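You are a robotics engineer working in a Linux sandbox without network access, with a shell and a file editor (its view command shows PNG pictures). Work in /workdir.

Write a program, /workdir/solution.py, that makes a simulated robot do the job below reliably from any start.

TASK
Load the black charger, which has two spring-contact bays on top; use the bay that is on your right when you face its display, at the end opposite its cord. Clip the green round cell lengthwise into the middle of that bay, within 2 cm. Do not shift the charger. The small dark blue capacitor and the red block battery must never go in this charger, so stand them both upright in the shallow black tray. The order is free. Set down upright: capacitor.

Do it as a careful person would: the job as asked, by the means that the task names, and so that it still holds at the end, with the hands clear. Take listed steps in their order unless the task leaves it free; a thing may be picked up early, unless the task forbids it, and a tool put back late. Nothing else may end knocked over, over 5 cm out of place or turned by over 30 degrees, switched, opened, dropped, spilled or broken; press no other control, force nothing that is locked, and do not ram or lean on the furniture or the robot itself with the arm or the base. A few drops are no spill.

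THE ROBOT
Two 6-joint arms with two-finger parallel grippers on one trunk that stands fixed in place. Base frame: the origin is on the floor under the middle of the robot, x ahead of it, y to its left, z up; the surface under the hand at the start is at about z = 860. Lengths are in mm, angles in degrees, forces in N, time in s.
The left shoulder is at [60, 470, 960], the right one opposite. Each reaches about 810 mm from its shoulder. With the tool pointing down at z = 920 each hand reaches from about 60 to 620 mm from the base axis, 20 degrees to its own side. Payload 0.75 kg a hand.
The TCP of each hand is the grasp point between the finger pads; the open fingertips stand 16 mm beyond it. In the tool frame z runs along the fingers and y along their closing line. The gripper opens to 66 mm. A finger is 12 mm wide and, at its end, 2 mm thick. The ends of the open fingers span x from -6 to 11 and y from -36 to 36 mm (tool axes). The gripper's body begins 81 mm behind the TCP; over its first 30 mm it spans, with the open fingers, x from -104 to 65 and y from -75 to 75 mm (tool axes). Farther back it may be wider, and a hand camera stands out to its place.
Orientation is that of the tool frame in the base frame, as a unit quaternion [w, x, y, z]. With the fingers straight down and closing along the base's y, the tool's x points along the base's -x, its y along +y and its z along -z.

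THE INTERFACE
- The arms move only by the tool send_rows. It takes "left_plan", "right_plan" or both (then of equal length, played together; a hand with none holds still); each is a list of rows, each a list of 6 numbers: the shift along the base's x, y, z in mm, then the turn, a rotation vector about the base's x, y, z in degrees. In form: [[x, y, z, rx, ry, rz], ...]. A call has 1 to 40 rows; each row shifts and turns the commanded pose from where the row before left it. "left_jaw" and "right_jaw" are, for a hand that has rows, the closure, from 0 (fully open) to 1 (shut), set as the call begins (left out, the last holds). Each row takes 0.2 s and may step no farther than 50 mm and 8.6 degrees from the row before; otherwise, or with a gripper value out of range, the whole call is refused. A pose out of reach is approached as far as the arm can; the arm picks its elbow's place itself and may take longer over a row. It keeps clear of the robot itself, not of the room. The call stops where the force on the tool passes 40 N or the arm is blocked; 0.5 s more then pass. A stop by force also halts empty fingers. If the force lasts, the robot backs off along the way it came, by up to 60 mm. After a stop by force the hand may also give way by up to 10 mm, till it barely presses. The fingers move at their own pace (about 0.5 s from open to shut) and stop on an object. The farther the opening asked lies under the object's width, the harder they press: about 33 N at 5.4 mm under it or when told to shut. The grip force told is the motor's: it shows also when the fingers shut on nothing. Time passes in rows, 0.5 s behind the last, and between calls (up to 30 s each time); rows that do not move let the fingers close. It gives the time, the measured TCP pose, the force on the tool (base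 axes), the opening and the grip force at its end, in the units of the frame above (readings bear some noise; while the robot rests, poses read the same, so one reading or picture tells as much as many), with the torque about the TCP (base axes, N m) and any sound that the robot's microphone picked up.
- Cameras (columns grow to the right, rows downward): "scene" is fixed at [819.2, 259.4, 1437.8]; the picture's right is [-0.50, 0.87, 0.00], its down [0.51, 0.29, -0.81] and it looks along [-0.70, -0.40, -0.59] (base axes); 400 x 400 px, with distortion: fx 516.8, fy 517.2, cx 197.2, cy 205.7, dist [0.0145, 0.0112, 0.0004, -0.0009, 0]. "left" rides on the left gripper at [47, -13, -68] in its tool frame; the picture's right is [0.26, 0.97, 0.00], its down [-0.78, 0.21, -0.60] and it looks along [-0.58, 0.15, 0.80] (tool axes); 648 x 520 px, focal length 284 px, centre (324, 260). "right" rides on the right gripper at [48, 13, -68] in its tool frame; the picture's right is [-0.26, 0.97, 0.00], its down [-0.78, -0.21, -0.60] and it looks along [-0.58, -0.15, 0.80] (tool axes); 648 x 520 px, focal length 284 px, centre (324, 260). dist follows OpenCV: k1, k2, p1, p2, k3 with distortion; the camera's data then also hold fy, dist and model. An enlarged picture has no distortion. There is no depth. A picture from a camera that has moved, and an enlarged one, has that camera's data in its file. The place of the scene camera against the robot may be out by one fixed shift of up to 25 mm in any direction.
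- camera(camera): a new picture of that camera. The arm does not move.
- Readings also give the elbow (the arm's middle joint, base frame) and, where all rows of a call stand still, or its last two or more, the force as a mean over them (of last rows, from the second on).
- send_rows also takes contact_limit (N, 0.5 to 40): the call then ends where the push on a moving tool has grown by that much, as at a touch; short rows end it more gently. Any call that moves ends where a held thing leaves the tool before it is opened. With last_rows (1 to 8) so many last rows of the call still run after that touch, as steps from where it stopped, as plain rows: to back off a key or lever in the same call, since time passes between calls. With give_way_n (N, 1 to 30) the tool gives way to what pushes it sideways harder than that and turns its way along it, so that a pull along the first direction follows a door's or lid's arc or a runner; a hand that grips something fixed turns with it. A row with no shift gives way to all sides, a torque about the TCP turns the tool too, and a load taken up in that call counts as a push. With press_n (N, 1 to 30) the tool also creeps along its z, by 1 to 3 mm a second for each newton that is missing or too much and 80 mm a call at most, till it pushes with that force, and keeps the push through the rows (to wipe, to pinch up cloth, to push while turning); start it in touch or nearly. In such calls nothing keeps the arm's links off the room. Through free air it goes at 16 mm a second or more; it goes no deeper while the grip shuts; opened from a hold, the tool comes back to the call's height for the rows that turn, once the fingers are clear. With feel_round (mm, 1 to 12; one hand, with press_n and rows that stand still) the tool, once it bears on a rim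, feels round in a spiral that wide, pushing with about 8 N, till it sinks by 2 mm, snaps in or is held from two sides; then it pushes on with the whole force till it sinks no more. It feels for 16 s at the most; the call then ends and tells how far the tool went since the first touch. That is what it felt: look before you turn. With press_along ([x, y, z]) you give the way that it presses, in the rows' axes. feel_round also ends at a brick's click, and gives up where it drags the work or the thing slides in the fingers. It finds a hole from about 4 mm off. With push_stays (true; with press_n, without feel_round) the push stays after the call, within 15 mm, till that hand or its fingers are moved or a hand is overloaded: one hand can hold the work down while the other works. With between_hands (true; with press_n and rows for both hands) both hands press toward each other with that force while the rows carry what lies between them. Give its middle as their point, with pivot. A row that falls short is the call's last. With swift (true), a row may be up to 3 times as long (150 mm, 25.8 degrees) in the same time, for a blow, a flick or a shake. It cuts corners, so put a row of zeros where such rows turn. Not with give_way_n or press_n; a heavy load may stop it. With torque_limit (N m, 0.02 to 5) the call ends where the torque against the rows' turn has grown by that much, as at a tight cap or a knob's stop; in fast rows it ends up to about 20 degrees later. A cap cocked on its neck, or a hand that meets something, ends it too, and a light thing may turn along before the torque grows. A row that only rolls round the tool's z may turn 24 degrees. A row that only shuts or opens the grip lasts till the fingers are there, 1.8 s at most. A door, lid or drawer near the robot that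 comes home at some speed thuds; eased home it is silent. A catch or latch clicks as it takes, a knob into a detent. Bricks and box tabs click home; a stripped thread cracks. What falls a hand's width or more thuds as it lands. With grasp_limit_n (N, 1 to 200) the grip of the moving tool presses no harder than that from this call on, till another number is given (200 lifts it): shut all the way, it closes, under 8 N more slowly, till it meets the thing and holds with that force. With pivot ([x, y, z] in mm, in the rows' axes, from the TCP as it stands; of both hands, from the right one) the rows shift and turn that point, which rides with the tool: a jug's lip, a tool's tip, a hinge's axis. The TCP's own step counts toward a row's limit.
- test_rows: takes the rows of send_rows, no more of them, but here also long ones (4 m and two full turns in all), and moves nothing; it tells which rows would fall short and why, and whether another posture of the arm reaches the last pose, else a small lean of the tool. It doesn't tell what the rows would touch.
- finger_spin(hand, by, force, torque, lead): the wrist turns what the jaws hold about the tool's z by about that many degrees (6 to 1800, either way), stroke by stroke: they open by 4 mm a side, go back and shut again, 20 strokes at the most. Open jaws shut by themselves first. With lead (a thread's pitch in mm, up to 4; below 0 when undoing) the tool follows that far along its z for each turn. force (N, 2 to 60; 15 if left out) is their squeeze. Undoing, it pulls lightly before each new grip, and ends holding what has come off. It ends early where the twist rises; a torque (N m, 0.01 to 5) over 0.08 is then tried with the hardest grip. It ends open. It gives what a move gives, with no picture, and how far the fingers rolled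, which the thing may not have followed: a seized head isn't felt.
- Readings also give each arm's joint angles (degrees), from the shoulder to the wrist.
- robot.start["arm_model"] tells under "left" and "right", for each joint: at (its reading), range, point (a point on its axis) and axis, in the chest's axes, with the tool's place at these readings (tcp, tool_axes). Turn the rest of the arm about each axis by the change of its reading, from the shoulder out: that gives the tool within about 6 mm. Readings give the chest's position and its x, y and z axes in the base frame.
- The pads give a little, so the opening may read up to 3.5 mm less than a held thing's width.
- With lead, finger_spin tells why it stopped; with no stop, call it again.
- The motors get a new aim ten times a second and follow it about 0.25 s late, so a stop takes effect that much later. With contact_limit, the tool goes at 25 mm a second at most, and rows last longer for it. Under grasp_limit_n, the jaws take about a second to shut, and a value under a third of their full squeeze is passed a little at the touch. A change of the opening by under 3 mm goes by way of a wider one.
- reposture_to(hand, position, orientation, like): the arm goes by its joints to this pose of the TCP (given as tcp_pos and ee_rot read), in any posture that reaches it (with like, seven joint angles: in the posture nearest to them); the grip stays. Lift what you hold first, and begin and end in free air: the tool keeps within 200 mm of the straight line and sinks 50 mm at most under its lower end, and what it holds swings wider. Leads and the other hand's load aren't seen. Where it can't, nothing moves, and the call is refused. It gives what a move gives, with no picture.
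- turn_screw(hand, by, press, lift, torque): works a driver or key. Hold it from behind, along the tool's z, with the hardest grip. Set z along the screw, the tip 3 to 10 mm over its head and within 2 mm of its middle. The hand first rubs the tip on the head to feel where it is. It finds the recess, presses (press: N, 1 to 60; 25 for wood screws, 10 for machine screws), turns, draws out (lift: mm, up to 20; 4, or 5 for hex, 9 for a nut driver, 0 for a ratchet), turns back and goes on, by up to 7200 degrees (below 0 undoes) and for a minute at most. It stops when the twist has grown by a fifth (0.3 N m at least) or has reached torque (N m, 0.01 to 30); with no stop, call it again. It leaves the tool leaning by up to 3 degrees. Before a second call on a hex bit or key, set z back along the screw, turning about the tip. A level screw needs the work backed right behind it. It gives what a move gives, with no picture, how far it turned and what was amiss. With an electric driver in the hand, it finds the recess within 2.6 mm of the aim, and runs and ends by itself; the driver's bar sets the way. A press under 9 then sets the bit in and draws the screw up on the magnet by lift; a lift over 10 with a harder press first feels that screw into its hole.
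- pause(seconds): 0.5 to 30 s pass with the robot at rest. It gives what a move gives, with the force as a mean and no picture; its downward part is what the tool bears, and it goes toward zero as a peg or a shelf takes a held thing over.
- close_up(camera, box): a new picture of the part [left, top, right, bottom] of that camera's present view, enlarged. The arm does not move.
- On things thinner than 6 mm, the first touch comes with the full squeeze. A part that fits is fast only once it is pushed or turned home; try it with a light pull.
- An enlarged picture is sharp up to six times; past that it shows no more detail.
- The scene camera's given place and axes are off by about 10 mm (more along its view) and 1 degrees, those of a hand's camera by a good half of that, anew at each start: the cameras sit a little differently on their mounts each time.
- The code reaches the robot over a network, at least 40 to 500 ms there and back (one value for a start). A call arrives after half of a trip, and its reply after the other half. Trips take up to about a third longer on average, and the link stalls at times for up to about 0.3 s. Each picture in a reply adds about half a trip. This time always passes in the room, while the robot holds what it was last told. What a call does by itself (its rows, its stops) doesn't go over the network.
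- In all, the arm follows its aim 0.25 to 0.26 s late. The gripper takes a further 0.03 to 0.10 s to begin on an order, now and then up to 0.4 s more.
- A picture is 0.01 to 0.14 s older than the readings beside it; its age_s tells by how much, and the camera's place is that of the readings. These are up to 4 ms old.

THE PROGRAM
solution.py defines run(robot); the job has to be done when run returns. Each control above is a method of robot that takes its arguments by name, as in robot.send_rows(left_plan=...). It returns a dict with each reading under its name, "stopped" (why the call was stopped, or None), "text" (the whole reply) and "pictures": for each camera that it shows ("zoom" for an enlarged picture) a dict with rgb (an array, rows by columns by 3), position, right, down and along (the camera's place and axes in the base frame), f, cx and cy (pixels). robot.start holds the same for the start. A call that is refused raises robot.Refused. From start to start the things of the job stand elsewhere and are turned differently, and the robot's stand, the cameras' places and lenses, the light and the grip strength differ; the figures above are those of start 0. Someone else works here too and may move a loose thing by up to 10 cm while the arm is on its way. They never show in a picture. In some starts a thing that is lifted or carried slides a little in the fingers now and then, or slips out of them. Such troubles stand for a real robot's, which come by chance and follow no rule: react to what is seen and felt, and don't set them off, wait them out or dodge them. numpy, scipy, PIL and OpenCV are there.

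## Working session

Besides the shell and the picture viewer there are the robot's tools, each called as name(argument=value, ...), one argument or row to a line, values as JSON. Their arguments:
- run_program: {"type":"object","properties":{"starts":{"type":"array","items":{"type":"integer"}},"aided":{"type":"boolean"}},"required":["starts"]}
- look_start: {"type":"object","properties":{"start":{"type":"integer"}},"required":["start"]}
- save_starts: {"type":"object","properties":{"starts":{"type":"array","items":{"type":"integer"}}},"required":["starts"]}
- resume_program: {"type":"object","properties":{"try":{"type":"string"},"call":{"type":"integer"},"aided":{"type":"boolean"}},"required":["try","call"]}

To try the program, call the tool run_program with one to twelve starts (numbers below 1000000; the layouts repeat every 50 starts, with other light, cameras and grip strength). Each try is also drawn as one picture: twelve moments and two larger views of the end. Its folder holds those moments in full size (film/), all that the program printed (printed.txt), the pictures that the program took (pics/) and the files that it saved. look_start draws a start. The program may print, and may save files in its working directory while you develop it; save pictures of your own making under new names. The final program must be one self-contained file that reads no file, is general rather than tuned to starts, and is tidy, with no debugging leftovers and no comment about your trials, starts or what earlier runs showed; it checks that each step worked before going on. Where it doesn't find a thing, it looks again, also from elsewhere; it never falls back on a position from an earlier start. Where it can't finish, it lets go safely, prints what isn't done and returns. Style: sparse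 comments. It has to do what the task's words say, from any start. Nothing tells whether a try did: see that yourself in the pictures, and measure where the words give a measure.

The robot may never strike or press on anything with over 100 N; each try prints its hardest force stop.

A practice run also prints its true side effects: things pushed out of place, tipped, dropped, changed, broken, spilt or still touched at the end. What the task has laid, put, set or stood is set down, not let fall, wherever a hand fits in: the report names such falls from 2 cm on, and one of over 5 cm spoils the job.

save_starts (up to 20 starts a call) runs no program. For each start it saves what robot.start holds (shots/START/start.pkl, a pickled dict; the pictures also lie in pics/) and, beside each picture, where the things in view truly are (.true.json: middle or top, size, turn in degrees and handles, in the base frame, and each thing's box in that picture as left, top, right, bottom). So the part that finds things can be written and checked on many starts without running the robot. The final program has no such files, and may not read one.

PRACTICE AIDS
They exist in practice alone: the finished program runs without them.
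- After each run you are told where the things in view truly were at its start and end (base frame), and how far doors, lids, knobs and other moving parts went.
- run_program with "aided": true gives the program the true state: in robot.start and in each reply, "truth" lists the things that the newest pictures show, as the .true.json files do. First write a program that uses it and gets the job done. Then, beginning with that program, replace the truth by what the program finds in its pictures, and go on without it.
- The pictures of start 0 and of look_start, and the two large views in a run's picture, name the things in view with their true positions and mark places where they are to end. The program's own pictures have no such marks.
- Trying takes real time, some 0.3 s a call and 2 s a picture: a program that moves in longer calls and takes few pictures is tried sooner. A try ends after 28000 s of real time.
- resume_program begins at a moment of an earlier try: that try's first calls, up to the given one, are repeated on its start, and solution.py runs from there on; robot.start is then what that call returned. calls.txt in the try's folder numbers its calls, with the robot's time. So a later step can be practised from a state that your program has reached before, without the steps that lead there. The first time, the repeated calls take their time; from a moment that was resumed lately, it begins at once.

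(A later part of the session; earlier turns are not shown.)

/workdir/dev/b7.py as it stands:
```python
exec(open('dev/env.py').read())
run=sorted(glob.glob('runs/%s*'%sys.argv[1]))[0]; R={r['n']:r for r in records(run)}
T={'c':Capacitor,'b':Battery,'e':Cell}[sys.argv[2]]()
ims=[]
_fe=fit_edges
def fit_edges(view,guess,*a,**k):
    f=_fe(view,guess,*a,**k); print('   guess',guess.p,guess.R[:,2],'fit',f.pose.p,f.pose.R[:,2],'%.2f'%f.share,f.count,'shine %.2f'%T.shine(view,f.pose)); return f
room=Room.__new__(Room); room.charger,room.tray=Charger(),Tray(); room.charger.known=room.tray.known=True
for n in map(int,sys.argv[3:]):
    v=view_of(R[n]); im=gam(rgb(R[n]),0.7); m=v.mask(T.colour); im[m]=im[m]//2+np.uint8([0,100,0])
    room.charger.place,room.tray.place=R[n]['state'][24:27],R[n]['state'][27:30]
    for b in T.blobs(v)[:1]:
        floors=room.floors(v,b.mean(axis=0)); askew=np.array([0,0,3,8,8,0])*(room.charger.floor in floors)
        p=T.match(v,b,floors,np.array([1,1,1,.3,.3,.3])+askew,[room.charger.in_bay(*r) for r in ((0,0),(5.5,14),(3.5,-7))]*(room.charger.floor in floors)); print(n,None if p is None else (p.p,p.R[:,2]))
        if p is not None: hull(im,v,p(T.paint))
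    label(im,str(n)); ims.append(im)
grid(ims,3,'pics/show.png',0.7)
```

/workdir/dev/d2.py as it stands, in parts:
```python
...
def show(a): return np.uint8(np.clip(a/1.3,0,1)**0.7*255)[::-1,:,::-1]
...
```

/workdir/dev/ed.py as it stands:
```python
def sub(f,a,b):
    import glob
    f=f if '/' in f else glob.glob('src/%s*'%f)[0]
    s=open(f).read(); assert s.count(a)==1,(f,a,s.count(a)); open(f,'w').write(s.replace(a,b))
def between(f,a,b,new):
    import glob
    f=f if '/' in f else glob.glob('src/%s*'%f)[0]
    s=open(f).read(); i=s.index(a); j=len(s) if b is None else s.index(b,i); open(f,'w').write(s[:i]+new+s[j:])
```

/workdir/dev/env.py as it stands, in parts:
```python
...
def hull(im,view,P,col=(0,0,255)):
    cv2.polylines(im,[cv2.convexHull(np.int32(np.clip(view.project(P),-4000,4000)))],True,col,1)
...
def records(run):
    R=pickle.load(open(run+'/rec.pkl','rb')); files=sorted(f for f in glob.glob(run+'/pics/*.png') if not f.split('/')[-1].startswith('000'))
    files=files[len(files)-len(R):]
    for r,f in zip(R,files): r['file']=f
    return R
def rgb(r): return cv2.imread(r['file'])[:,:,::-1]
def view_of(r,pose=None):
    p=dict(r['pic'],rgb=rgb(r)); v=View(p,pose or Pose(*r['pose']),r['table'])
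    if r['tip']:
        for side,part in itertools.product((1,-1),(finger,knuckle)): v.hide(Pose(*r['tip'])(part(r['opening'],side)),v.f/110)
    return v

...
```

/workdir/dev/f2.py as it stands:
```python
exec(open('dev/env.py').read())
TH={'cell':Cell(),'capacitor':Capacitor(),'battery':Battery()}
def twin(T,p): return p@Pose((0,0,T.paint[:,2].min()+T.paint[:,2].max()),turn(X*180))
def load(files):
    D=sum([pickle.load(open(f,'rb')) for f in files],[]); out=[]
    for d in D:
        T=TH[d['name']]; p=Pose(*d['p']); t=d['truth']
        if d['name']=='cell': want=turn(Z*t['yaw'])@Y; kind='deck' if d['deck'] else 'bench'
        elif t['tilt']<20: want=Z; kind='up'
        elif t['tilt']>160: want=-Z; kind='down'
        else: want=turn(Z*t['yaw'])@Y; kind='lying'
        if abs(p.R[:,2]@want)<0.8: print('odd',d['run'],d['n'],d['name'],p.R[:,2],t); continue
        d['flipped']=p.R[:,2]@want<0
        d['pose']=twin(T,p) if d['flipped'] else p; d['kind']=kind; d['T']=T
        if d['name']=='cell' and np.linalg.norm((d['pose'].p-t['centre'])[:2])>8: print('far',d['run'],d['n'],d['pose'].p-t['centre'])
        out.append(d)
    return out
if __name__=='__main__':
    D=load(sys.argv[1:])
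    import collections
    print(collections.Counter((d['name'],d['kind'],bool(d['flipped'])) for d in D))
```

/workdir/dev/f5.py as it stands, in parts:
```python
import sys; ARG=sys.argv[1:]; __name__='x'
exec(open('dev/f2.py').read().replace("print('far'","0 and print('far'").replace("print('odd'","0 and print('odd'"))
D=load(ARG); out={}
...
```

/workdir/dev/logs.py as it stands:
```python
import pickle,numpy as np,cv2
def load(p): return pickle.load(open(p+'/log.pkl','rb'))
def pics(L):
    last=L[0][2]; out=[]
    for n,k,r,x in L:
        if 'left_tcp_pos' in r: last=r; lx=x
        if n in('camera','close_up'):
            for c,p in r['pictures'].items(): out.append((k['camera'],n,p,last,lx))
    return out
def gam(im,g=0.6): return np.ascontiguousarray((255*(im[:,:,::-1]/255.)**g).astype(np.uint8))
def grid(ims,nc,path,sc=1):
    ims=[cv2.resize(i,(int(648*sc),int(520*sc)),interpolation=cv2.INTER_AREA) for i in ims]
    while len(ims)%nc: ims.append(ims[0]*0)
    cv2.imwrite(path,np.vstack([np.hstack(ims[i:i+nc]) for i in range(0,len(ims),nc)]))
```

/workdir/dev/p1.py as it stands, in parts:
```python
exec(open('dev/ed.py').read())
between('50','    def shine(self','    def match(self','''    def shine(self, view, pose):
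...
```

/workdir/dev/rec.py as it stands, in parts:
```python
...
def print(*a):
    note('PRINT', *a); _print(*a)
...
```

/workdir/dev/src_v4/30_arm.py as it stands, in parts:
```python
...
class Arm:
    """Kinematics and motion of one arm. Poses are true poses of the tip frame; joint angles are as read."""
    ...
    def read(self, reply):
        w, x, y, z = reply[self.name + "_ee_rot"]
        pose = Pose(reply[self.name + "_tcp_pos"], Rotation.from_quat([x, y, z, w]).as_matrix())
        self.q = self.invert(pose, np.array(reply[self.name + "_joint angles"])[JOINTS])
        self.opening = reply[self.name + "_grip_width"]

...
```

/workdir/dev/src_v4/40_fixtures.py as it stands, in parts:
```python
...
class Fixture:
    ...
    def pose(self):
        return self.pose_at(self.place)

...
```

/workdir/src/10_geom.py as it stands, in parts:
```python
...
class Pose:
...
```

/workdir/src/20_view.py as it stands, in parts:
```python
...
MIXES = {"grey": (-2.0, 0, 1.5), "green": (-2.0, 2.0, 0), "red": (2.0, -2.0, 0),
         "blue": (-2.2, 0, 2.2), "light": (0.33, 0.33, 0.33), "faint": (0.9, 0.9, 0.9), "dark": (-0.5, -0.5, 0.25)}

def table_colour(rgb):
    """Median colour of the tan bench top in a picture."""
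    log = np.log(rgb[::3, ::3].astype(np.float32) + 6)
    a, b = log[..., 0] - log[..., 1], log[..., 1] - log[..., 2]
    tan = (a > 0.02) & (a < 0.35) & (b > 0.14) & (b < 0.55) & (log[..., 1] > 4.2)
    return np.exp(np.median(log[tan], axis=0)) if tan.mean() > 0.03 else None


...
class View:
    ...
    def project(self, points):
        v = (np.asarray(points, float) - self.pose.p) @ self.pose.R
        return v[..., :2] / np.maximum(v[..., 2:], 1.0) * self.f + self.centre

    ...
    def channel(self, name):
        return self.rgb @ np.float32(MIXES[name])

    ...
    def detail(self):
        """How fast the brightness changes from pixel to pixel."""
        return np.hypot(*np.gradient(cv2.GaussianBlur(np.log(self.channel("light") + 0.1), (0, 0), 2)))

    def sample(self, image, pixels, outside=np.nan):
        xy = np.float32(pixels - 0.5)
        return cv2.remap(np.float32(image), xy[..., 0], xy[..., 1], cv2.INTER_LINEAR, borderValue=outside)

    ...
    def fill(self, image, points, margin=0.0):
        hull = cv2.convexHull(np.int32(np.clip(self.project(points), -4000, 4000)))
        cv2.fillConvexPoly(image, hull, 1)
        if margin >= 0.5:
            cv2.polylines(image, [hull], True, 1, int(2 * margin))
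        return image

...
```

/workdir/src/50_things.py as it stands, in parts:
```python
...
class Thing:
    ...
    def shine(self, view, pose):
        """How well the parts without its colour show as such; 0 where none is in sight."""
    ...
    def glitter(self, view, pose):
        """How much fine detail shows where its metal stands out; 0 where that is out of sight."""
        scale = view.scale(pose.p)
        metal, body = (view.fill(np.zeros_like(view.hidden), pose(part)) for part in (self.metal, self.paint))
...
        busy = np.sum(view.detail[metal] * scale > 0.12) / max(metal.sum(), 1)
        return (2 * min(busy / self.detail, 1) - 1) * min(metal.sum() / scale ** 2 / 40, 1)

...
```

```bash
cd /workdir && awk '$2>=140 && $2<=240' runs/027_start21/notes.txt | grep -v "False$" | cut -c1-150 | grep -v "^settle"; echo; awk '$2>=158 && $2<=200 || $3>=170 && $3<=185 && $1=="PRINT"' runs/027_start24/notes.txt | grep -v "False$" | cut -c1-150 | grep -v "^settle"; python3 dev/b7.py 027_start23 b 98 102 150
```

```text
grip 140 8.3 0.0 [ 402.3 -228.6  907. ] y159 p-12 r1
spot 144 right capacitor True [ 390.9 -158.2  865.6] z [1.  0.1 0. ] err [-3.1 -4.2 -2.4]
spot 147 right capacitor True [ 392.2 -160.1  865.7] z [1.  0.2 0. ] err [-1.8 -6.1 -2.3]
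spot 150 right capacitor True [ 393.3 -159.3  865.8] z [-1.  -0.2  0. ] err [-0.7 -5.3 -2.2]
spot 153 right capacitor True [ 393.  -158.   865.9] z [-1.  -0.2  0. ] err [-1.  -4.  -2.1]
spot 156 right capacitor True [ 391.9 -158.3  865.9] z [-1.  -0.2 -0. ] err [-2.1 -4.3 -2.1]
PLAN 156 capacitor right open 35 [ 392.6 -158.   864.1] y8 p39 r0 tray cost 14.0
spot 159 right capacitor True [ 391.6 -159.9  864.1] z [ 1.   0.1 -0. ] err [-2.4 -5.9 -3.9]
spot 160 right battery True [ 350.4 -251.7  884.8] z [0. 0. 1.] err [ 1.4 -4.7 -3.2]
spot 161 right cell True [ 308.8 -130.7  863.4] z [-0.  1.  0.] err [-0.2 -4.7 -3.6]
spot 164 right capacitor True [ 390.6 -161.5  862.7] z [ 1.   0.1 -0. ] err [-3.4 -7.5 -5.3]
grip 169 14.9 30.1 [ 390.9 -162.1  860.4] y8 p41 r0
hold 172 share 1.00 34 [ 2.  -0.1 -2.8] z [-45.5  -0.2 -34.8] err [-3.1 -7.5 -4.8] w 14.9
route 173 [ 382.5 -168.8  923.4] y8 p40 r0 > [312.2  -0.  922.4] y-141 p37 r0 [ 0.  0. -0.]
hold 177 share 1.00 33 [ 2.5  0.1 -4.3] z [-42.6  -0.3 -38.3] err [ 3.6 -2.  -0.8] w 14.8
route 177 [313.1   0.4 922.3] y-141 p37 r0 > [312.9   4.8 909.3] y80 p-48 r0 [ 0.  0. -0.]
hold 180 share 1.00 34 [ 2.5  0.  -3.7] z [-46.9  -0.9 -32.9] err [ 3.6 -4.8 -4.6] w 14.8
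route 180 [313.4   3.6 920.6] y79 p-48 r0 > [312.1   0.1 911.4] y-141 p35 r0 [-0.  0.  0.]
hold 183 share 0.88 29 [ 2.3 -0.  -3.7] z [-42.9  -0.4 -38. ] err [ 3.7 -1.7 -1.9] w 14.8
grip 186 24.9 0.6 [310.6   1.6 861.5] y-140 p41 r0
spot 190 right capacitor True [312.1  -0.1 867.3] z [-0.8 -0.6  0. ] err [ 3.1 -1.1 -0.7]
PLAN 190 capacitor right open 35 [310.8  -1.1 865.9] y39 p-44 r0 tray cost 10.0
spot 193 right capacitor True [312.6  -1.  868.8] z [-0.8 -0.6  0. ] err [ 3.6 -2.   0.8]
spot 197 right capacitor True [311.4  -2.7 867. ] z [-0.8 -0.6  0. ] err [ 2.4 -3.7 -1. ]
grip 200 14.4 29.5 [310.2  -2.9 865.7] y39 p-44 r0
hold 203 share 0.87 33 [-2.3  0.8 -0.3] z [ 43.3  -1.3 -37.5] err [ 1.3 -3.7 -0.2] w 14.4
route 204 [311.9  -3.8 895.2] y38 p-44 r0 > [293.   -1.4 894.2] y97 p-40 r0 [ 0.  0. -0.]
hold 207 share 1.00 38 [-1.9  0.2  1.2] z [ 40.6   1.1 -40.4] err [ 3.8 -3.7 -1.1] w 14.4
grip 210 24.3 0.0 [293.4  -3.4 863.3] y99 p-44 r0
spot 214 right capacitor True [294.1   0.3 867.2] z [ 0.2 -1.   0. ] err [ 4.1 -2.7 -0.8]
PLAN 214 capacitor right open 35 [294.6  -1.2 865.9] y108 p-43 r-10 tray cost 10.0
spot 217 right capacitor True [293.8   0.1 868.6] z [ 0.1 -1.   0. ] err [ 3.8 -2.9  0.6]
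spot 220 right capacitor True [292.9  -1.1 866.7] z [ 0.1 -1.   0. ] err [ 2.9 -4.1 -1.3]
grip 222 14.6 30.3 [292.9  -1.8 866.2] y108 p-43 r-9
hold 225 share 1.00 37 [-1.8  0.1  0.6] z [ 40.7   1.3 -40.3] err [ 3.  -3.7 -1.5] w 14.6
route 225 [292.5  -1.3 937. ] y108 p-43 r-9 > [ 411.7 -254.7  944. ] y-98 p45 r1 [-0. -0.  0.]
learn 228 right tray share 1.00 55 miss [ 1.  -2.  -0.9 -0.3 -0.9 -0.7] surprise 1.3 True [ 379.1 -255.8   -0.9]
hold 230 share 0.84 32 [-2.4  0.1  2.5] z [ 40.8   0.5 -40.2] err [-1.5 -6.2 -4.7] w 14.3
grip 233 24.0 0.1 [ 408.9 -256.   876.4] y-100 p45 r0
learn 237 right tray share 0.79 102 miss [-0.  -0.9 -0.5 -0.1  0.1  0. ] surprise 0.3 True [ 378.9 -256.3   -0.8]
spot 239 right capacitor True [ 409.  -255.9  876. ] z [ 0. -0.  1.] err [-2.  -6.9 -3. ]
ARRIVED 239 capacitor [30.1  0.9 -6. ] [ 0.3 -0.2 57.3] true [31.  1.  8.] [864.0, 895.0]

spot 159 left capacitor True [274.  105.9 866.6] z [-0.1 -1.  -0. ] err [-1.   1.9 -1.4]
PLAN 159 capacitor right open 24 [274.6 105.7 864.5] y-98 p40 r0 tray cost 12.1
spot 163 right capacitor True [275.8 110.  868.2] z [-0.1 -1.   0. ] err [0.8 6.  0.2]
spot 164 right cell True [312.   76.8 866.9] z [0. 1. 0.] err [ 1.   3.8 -0.1]
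spot 167 right capacitor True [274.7 109.5 865.6] z [-0.2 -1.   0. ] err [-0.3  5.5 -2.4]
grip 175 14.5 24.0 [273.6 107.8 864.1] y-98 p39 r0
hold 178 share 0.97 33 [ 2.7 -0.2  0.9] z [-47.7  -1.6 -31.7] err [-0.7  5.7 -2.6] w 14.4
PRINT TROUBLE 178 the right hand can't set the capacitor down as it holds it
route 179 [273.2 109.4 916.8] y-98 p40 r0 > [278.5  -6.3 915.1] y-127 p33 r0 [-0. -0.  0.]
PRINT TROUBLE 179 the right hand can't reach [278.  -6. 915.]
grip 182 22.5 0.0 [274.2 108.9 864.6] y-98 p40 r0
spot 186 right capacitor True [275.8 111.2 867.1] z [-0.2 -1.   0. ] err [ 0.8  6.2 -0.9]
PLAN 186 capacitor right open 24 [275.5 109.5 865.5] y-99 p39 r0 tray cost 11.3
spot 189 right capacitor True [276.1 111.  866.6] z [-0.2 -1.   0. ] err [ 1.1  6.  -1.4]
spot 190 right cell True [311.3  76.7 864.7] z [0. 1. 0.] err [ 0.3  3.7 -2.3]
spot 193 right capacitor True [275.  109.6 866. ] z [-0.2 -1.   0. ] err [-0.   4.6 -2. ]
grip 196 14.6 23.6 [275.3 109.3 864.4] y-99 p40 r0
hold 199 share 1.00 34 [ 3.9 -0.  -1.1] z [-43.6   0.1 -37.1] err [-0.6  4.9 -2. ] w 14.6
route 199 [274.1 107.7 934.6] y-99 p39 r0 > [ 412.  -148.3  944.5] y80 p-49 r0 [-0. -0.  0.]
   guess [270.33  66.75 868.64] [-0.71 -0.71  0.  ] fit [269.51  65.2  870.82] [-0.61 -0.79  0.  ] 0.80 80 shine 1.10
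   guess [270.16  67.01 868.64] [-0.5  -0.87  0.  ] fit [269.24  64.99 871.25] [-0.61 -0.79  0.  ] 0.79 77 shine 1.10
   guess [270.33  66.75 868.64] [0.71 0.71 0.  ] fit [269.51  65.2  870.82] [ 0.61  0.79 -0.  ] 0.80 80 shine -0.90
   guess [264.67  57.58 882.  ] [0. 0. 1.] fit [265.46  60.23 882.54] [-0.01  0.01  1.  ] 0.40 32 shine -0.53
   guess [263.45  55.55 886.  ] [ 0.  0. -1.] fit [264.77  59.15 885.51] [ 0.01 -0.01 -1.  ] 0.44 36 shine 0.00
   guess [270.16  67.01 868.64] [0.5  0.87 0.  ] fit [269.24  64.99 871.25] [ 0.61  0.79 -0.  ] 0.79 77 shine -0.90
98 (array([269.51,  65.2 , 870.82]), array([-0.61, -0.79,  0.  ]))
   guess [270.05  65.95 868.64] [-0.71 -0.71  0.  ] fit [272.35  68.52 862.69] [-0.61 -0.8  -0.  ] 0.88 85 shine 1.10
   guess [270.14  66.3  868.64] [-0.5  -0.87  0.  ] fit [272.49  68.65 862.31] [-0.61 -0.8  -0.  ] 0.86 83 shine 1.10
   guess [265.44  56.26 886.  ] [ 0.  0. -1.] fit [266.09  56.4  887.27] [ 0.01  0.   -1.  ] 0.73 49 shine 0.00
   guess [265.61  55.97 886.  ] [ 0.  0. -1.] fit [266.6   55.58 888.02] [ 0.04 -0.01 -1.  ] 0.83 60 shine 0.00
   guess [270.05  65.95 868.64] [0.71 0.71 0.  ] fit [272.35  68.52 862.69] [0.61 0.8  0.  ] 0.88 85 shine -0.90
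   guess [270.14  66.3  868.64] [0.5  0.87 0.  ] fit [272.49  68.65 862.31] [0.61 0.8  0.  ] 0.86 83 shine -0.90
102 (array([272.35,  68.52, 862.69]), array([-0.61, -0.8 , -0.  ]))
   guess [271.61  65.2  868.64] [-0.71 -0.71  0.  ] fit [269.91  65.62 868.82] [-0.61 -0.79  0.02] 1.00 78 shine 1.10
   guess [269.38  65.94 868.64] [-0.5  -0.87  0.  ] fit [269.88  65.59 868.84] [-0.61 -0.79  0.02] 1.00 78 shine 1.10
   guess [271.61  65.2  868.64] [0.71 0.71 0.  ] fit [269.91  65.62 868.82] [ 0.61  0.79 -0.02] 1.00 78 shine -0.90
   guess [269.38  65.94 868.64] [0.5  0.87 0.  ] fit [269.88  65.59 868.84] [ 0.61  0.79 -0.02] 1.00 78 shine -0.90
   guess [272.51  62.95 868.64] [-0.87 -0.5   0.  ] fit [273.18  61.   868.47] [-0.81 -0.59 -0.  ] 0.42 33 shine 0.35
   guess [263.82  60.92 872.79] [0.5  0.87 0.  ] fit [251.03  47.54 877.83] [0.6 0.8 0. ] 0.44 35 shine 0.00
150 (array([269.91,  65.62, 868.82]), array([-0.61, -0.79,  0.02]))
```

View /workdir/pics/show.png

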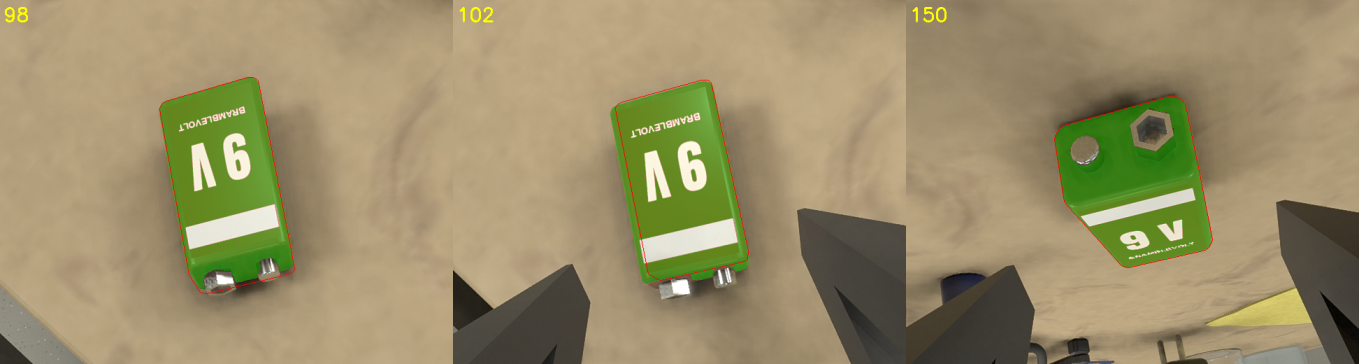

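```bash
cd /workdir && cat /tmp/f1.out; cat > dev/t3.py <<'E'
exec(open('dev/env.py').read())
class RB: start=pickle.load(open('shots/23/start.pkl','rb'))
a=Arm(RB,'right'); print(a.range, a.at, a.pivots, a.axes, a.rest.p, a.rest.R, sep='\n')
R=records('runs/027_start23')
for r in R:
    if r['n'] in (246,248,218,223): print(r['n'],r['q'])
print(open('runs/027_start23/calls.txt').read()[-600:])
E
python3 dev/t3.py; cat dev/b6.py
```

```text
[[-175.  175.]
 [-104.   70.]
 [   2.  178.]
 [-175.  175.]
 [-105.  126.]
 [-175.  175.]]
[ 49.14   0.18  76.2    0.06 104.1   48.98]
[[  59.9 -469.9  911.8]
 [  59.9 -469.9  959.9]
 [  99.5 -424.2 1259.7]
 [ 226.6 -277.1 1306.8]
 [ 290.2 -203.6 1330.3]
 [ 289.6 -204.2 1225.6]]
[[ 0.    0.    1.  ]
 [-0.76  0.65  0.  ]
 [-0.76  0.65  0.  ]
 [ 0.64  0.73  0.24]
 [-0.76  0.65  0.  ]
 [-0.01 -0.01 -1.  ]]
[ 289.  -204.8 1130.6]
[[-1.   -0.   -0.01]
 [-0.    1.   -0.01]
 [ 0.01 -0.01 -1.  ]]
218 [ 87.85  24.9   87.23 -46.89  78.61 110.22]
223 [ 80.59  28.94  91.41 -50.2   67.97 112.17]
246 [ 45.42  35.2   73.16 -12.99 117.96 -15.4 ]
248 [ 45.42  35.2   73.16 -12.99 117.96 -15.4 ]
_rows
252 354.1 s send_rows
253 355.1 s send_rows
254 356.5 s send_rows
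255 357.7 s send_rows
256 358.9 s send_rows
257 359.9 s send_rows
258 361.5 s send_rows
259 362.5 s send_rows
260 364.1 s send_rows
261 365.1 s send_rows
262 366.7 s send_rows
263 367.6 s send_rows
264 368.6 s send_rows
265 369.6 s send_rows
266 370.6 s send_rows
267 371.6 s send_rows
268 372.6 s send_rows
269 373.6 s send_rows
270 374.6 s send_rows
271 375.6 s send_rows
272 376.6 s send_rows
273 377.6 s send_rows
274 378.6 s send_rows
275 379.6 s send_rows
276 380.5 s send_rows
277 381.5 s send_rows
278 382.5 s send_rows

exec(open('dev/env.py').read())
lay=pickle.load(open('dev/lay.pkl','rb'))
def desc(arm,p): 
    return 'y%4d p%3d r%3d s%d'%(heading(-p.R[:,0]),np.degrees(np.arcsin(p.R[2,0])),np.degrees(np.arcsin(p.R[2,1])),arm.stretch(p.p,p.R[:,2]))
def setup(s):
    class Rob: start=pickle.load(open(f'shots/{s}/start.pkl','rb'))
    room=Room(Rob); L=lay[s]
    for F,n in((room.charger,'cell charger'),(room.tray,'antistatic tray')): F.place[:2]=L[n]['centre'][:2]; F.known=True
    room.clutter.empty[:,:,(room.clutter.points[0,0,:,0]>(185 if L['cell charger']['centre'][0]<450 else 235))]=True
    B,C,E=room.things
    B.pose=Pose([*L['block battery']['centre'][:2],882],turn(Z*L['block battery']['yaw'])); C.pose=Pose([*L['capacitor']['centre'][:2],872.2]); E.pose=Pose(L['rechargeable cell']['centre'],turn(-X*90))
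    return room
if __name__=='__main__':
  for s in map(int,sys.argv[1:]):
    room=setup(s)
    for T in room.things:
        for leg in range(3):
            t=time.time(); P=Planner(room,T)
            try: arm,g,tip,site=P.plan()
            except Trouble as e: print(s,T.name,e); break
            end,c=P.best(arm,site,g.pose,g.width+5); new=end@g.pose.inverse()
            print(s,T.name[:4],arm.name[0],'%.1f'%P.cost,'o%d'%g.opening,desc(arm,tip),'>',site.kind,new.p.round().astype(int),desc(arm,end),'%.1fs'%(time.time()-t)); T.pose=new
            if site.kind!='bench': break
            T.relays+=1
```

```bash
cd /workdir && cat /tmp/f1.out; cat > dev/f6.py <<'E'
import sys; ARG=sys.argv[1:]; __name__='x'
exec(open('dev/f2.py').read())
D=[d for d in pickle.load(open(ARG[0],'rb')) if d['name']==ARG[1] and 20<d['truth']['tilt']<160][int(ARG[2]):][:24]
ims=[]
for d in D:
    T=TH[d['name']]; v=view_of(d['r']); p=Pose(*d['p']); w=twin(T,p)
    im=gam(rgb(d['r']),0.7); hull(im,v,p(T.paint)); hull(im,v,p(T.metal),(255,0,0))
    c=np.int32(np.clip(v.project(p.p),[180,180],[648-180,520-180])); im=im[c[1]-180:c[1]+180,c[0]-180:c[0]+180].copy()
    cv2.putText(im,'%s %d'%(d['run'][-2:],d['n']),(5,25),0,0.8,(0,255,255),2); cv2.putText(im,'%.1f %.1f | %.1f %.1f'%(T.shine(v,p),T.glitter(v,p),T.shine(v,w),T.glitter(v,w)),(5,350),0,0.8,(0,255,255),2); ims.append(im)
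print(len(ims)); grid(ims,6,'pics/show.png',0.72)
E
sleep 45; cat /tmp/f1.out; python3 dev/f6.py dev/ends2.pkl capacitor 0
```

```text
267
267
24
```

View /workdir/pics/show.png

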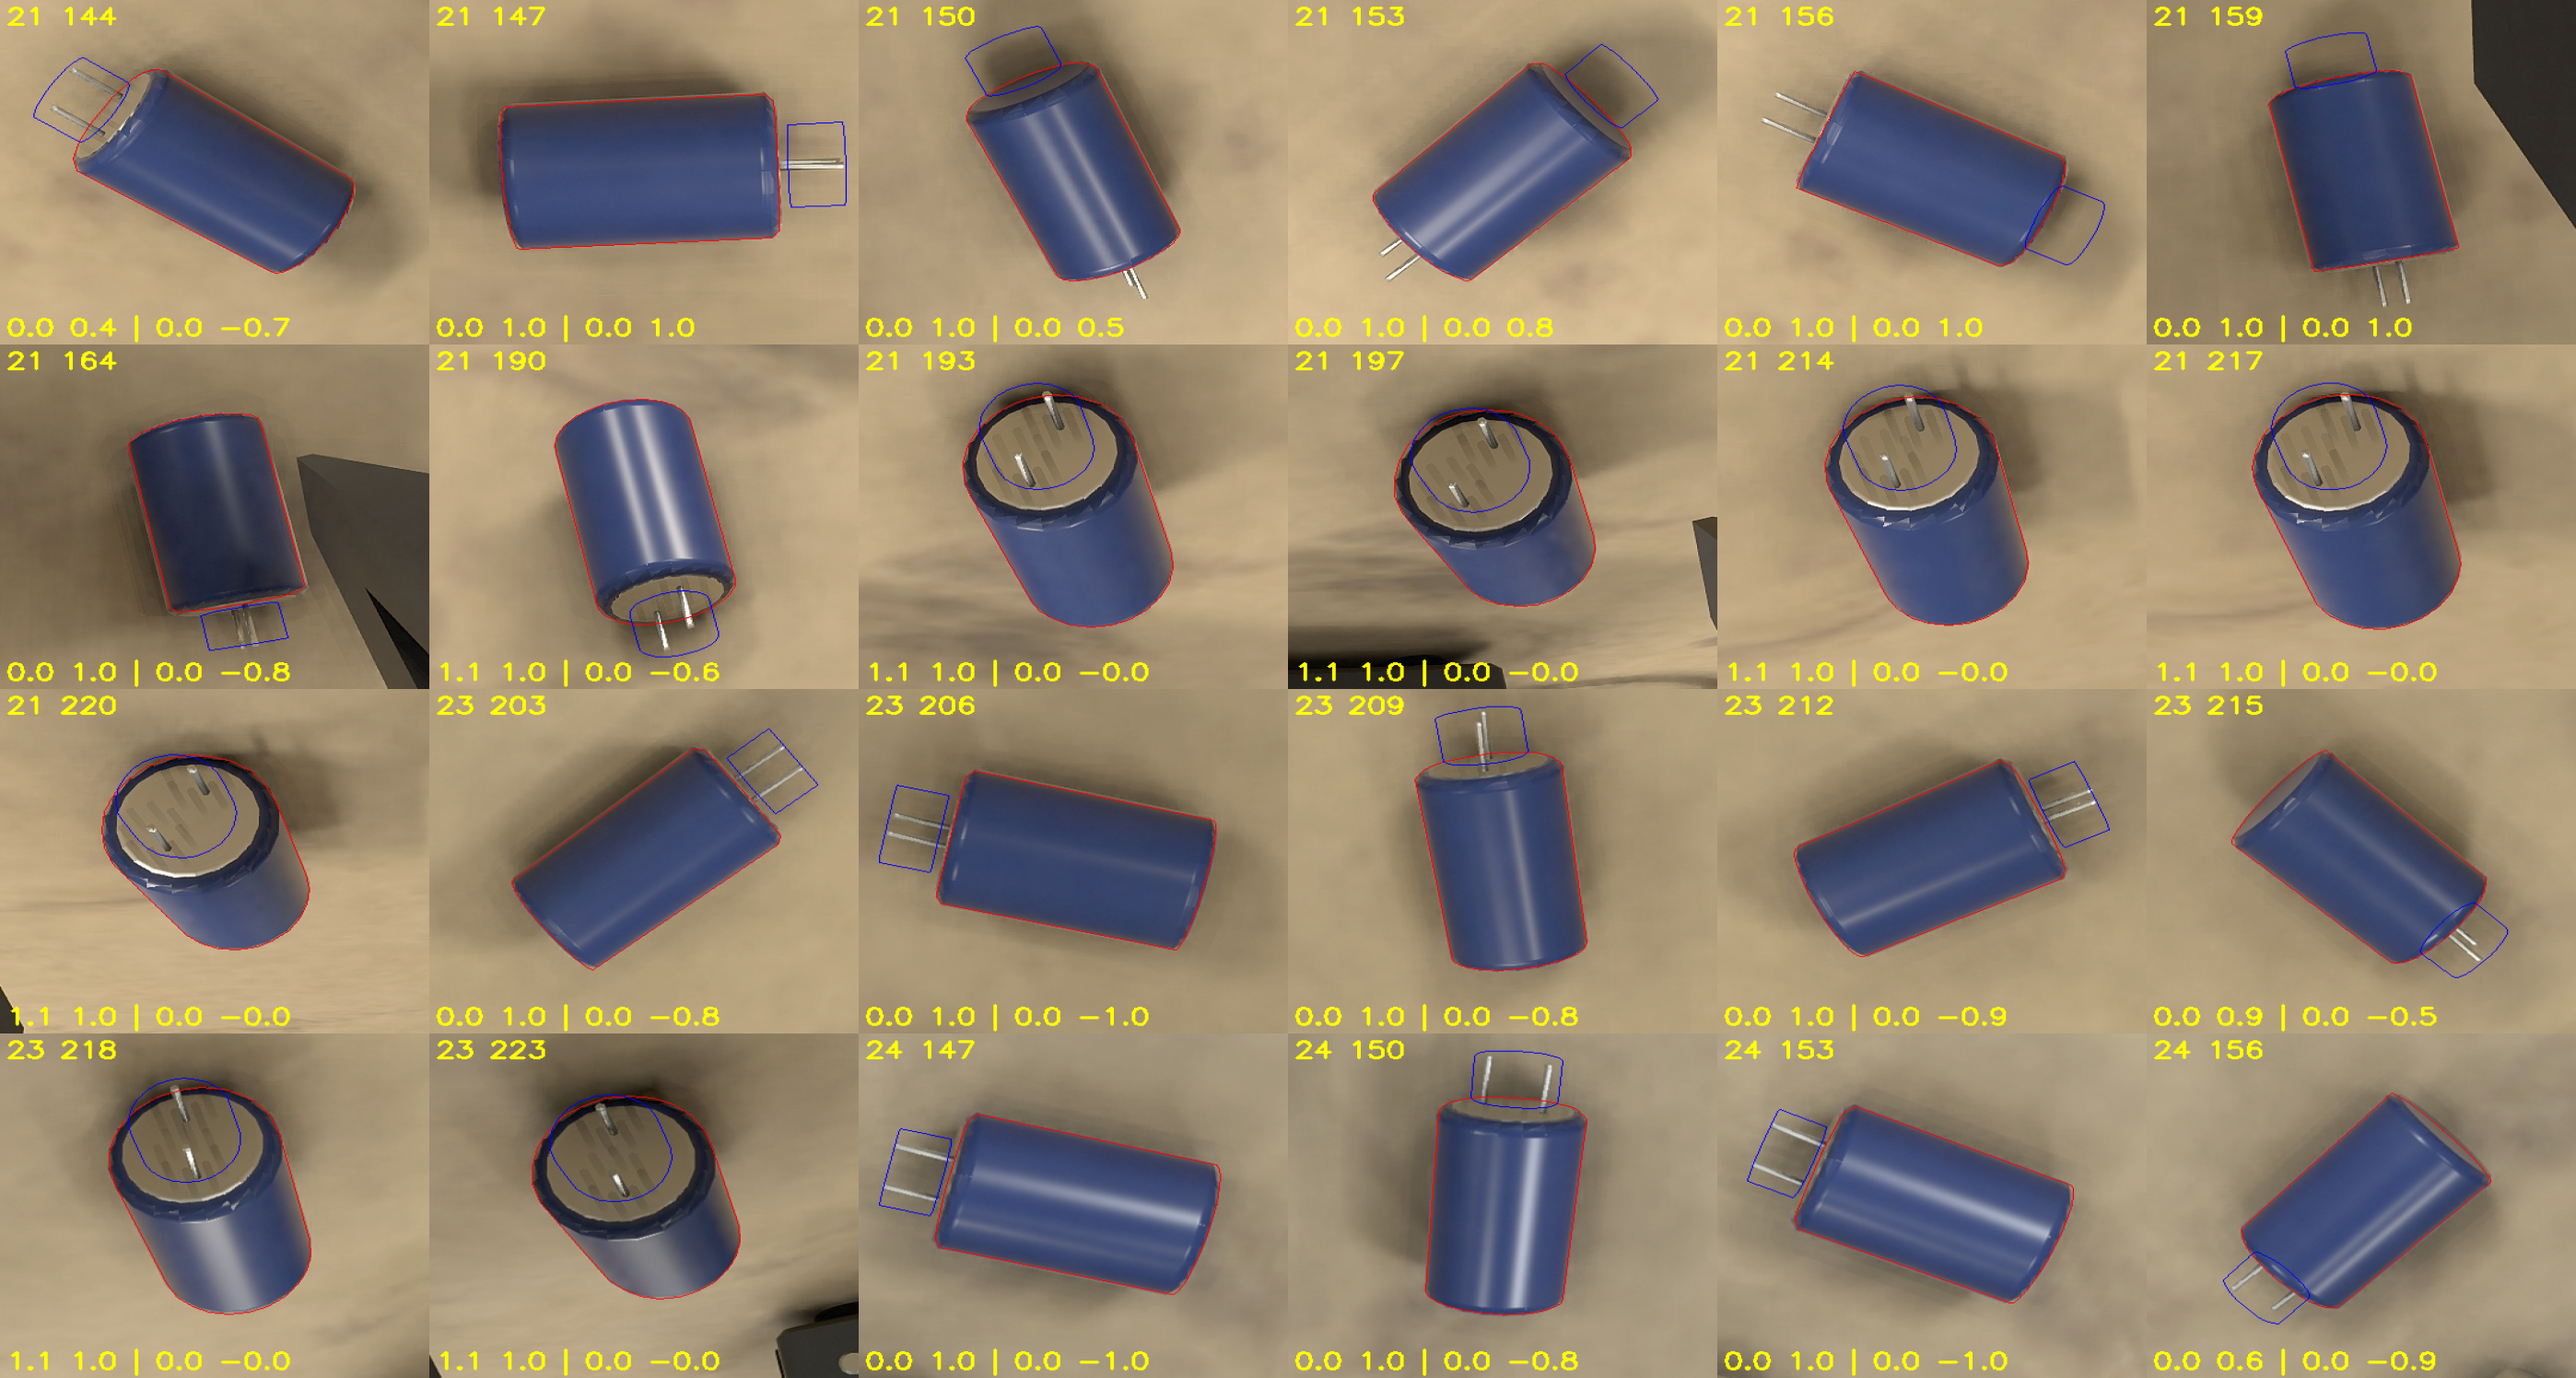

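```bash
cd /workdir && cat > dev/p2.py <<'E'
exec(open('dev/ed.py').read())
between('20','        """How fast the brightness','    def sample(','''        """How far each pixel's brightness stands out from that around it."""
        light = np.log(self.channel("light") + 0.1)
        return np.abs(cv2.GaussianBlur(light, (0, 0), 1.5) - cv2.GaussianBlur(light, (0, 0), 4))

''')
sub('50','view.detail[metal] * scale > 0.12','view.detail[metal] > 0.03')
sub('20','''        return self.rgb @ np.float32(MIXES[name])''','''        if name == "red":
            return np.minimum(2 * np.log(self.rgb[..., 0] / self.rgb[..., 1]), 1.3)
        return self.rgb @ np.float32(MIXES[name])''')
between('20','MIXES = ','\n\ndef table_colour','''MIXES = {"grey": (-2.0, 0, 1.5), "green": (-2.0, 2.0, 0), "light": (0.33, 0.33, 0.33), "faint": (0.9, 0.9, 0.9),
         "dark": (-0.5, -0.5, 0.25)}
''')
E
python3 dev/p2.py; grep -n '"blue"' src/*.py | head; cat > dev/f7.py <<'E'
import sys; ARG=sys.argv[1:]; __name__='x'
exec(open('dev/f2.py').read().replace("print('far'","0 and print('far'").replace("print('odd'","0 and print('odd'"))
D=[d for d in load(['dev/ends1.pkl']) if d['kind']!='deck' or '019' not in d['run']][::2]
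for d in pickle.load(open('dev/ends2.pkl','rb')):
    if d['name']!='cell' and 20<d['truth']['tilt']<160:
        T=d['T']=TH[d['name']]; p=Pose(*d['p']); d['kind']='lying'
        d['pose']=twin(T,p) if d['run'][-2:]=='21' and d['n'] in (150,153,156,159) else p; D.append(d)
ths=[0.015,0.02,0.03,0.045,0.06]
def gl(self,view,pose):
        scale = view.scale(pose.p)
        metal, body = (view.fill(np.zeros_like(view.hidden), pose(part)) for part in (self.metal, self.paint))
        rim, in_front = np.ones((int(scale) * 2 + 1,) * 2, np.uint8), (view.pose.p - pose.p) @ pose.R[:, 2] > 0
        metal = (metal > 0) & (cv2.dilate(body | view.hidden, rim) <= cv2.erode(body, rim) * in_front)
        return metal.sum()/scale**2,[np.mean(view.detail[metal]>t) if metal.any() else 0 for t in ths]
rows=[]
for d in D:
    v=view_of(d['r']); T=d['T']; rows.append((d['name'],d['kind'],gl(T,v,d['pose']),gl(T,v,twin(T,d['pose']))))
for key in sorted({r[:2] for r in rows}):
    S=[r for r in rows if r[:2]==key]; print(key,len(S))
    A,B=(np.array([r[k][1] for r in S if r[k][0]>15]+[[np.nan]*5]) for k in (2,3))
    for i,t in enumerate(ths): print('      ',t,len(A),np.nanpercentile(A[:,i],[0,5,20,50]),len(B),np.nanpercentile(B[:,i],[50,80,95,100]))
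E
python3 dev/f7.py 2>/dev/null; python3 dev/f6.py dev/ends2.pkl capacitor 24
```

```text
src/20_view.py:23:            "blue": lambda: (b < -0.14) & (a > -0.22) & (a < 0.15) & (green < -0.35),
src/50_things.py:141:    name, colour, channel, area = "capacitor", "blue", "grey", 330
('battery', 'lying') 19
       0.015 14 [0.66 0.69 0.75 0.82] 9 [0.01 0.05 0.07 0.07]
       0.02 14 [0.58 0.62 0.68 0.75] 9 [0.   0.01 0.01 0.01]
       0.03 14 [0.47 0.51 0.58 0.64] 9 [0. 0. 0. 0.]
       0.045 14 [0.37 0.41 0.49 0.51] 9 [0. 0. 0. 0.]
       0.06 14 [0.32 0.35 0.38 0.43] 9 [0. 0. 0. 0.]
('battery', 'up') 89
       0.015 90 [0.49 0.54 0.62 0.7 ] 1 [nan nan nan nan]
       0.02 90 [0.44 0.46 0.56 0.64] 1 [nan nan nan nan]
       0.03 90 [0.33 0.36 0.47 0.56] 1 [nan nan nan nan]
       0.045 90 [0.23 0.25 0.37 0.47] 1 [nan nan nan nan]
       0.06 90 [0.17 0.18 0.28 0.39] 1 [nan nan nan nan]
('capacitor', 'lying') 37
       0.015 38 [0.21 0.25 0.31 0.51] 29 [0.04 0.12 0.15 0.2 ]
       0.02 38 [0.16 0.2  0.26 0.43] 29 [0.01 0.07 0.1  0.12]
       0.03 38 [0.08 0.15 0.2  0.3 ] 29 [0.   0.03 0.07 0.08]
       0.045 38 [0.05 0.1  0.14 0.19] 29 [0.   0.01 0.03 0.05]
       0.06 38 [0.02 0.07 0.1  0.14] 29 [0.   0.   0.02 0.03]
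('capacitor', 'up') 91
       0.015 92 [0.2  0.28 0.33 0.42] 14 [0.76 0.83 0.87 0.91]
       0.02 92 [0.16 0.21 0.3  0.38] 14 [0.67 0.73 0.79 0.88]
       0.03 92 [0.11 0.16 0.24 0.32] 14 [0.45 0.54 0.66 0.82]
       0.045 92 [0.05 0.12 0.19 0.27] 14 [0.28 0.34 0.53 0.75]
       0.06 92 [0.03 0.08 0.14 0.22] 14 [0.17 0.26 0.44 0.68]
('cell', 'bench') 66
       0.015 67 [0.3  0.44 0.49 0.57] 65 [0.   0.03 0.36 0.42]
       0.02 67 [0.22 0.32 0.4  0.49] 65 [0.   0.01 0.3  0.39]
       0.03 67 [0.07 0.13 0.27 0.35] 65 [0.   0.   0.21 0.33]
       0.045 67 [0.   0.01 0.12 0.19] 65 [0.   0.   0.12 0.22]
       0.06 67 [0.   0.   0.05 0.11] 65 [0.   0.   0.06 0.15]
('cell', 'deck') 31
       0.015 31 [0.18 0.38 0.53 0.69] 32 [0.25 0.29 0.68 0.69]
       0.02 31 [0.14 0.3  0.45 0.61] 32 [0.24 0.27 0.61 0.61]
       0.03 31 [0.08 0.19 0.31 0.48] 32 [0.21 0.24 0.47 0.49]
       0.045 31 [0.03 0.08 0.13 0.33] 32 [0.18 0.21 0.34 0.4 ]
       0.06 31 [0.   0.02 0.05 0.24] 32 [0.15 0.19 0.26 0.36]
13
```

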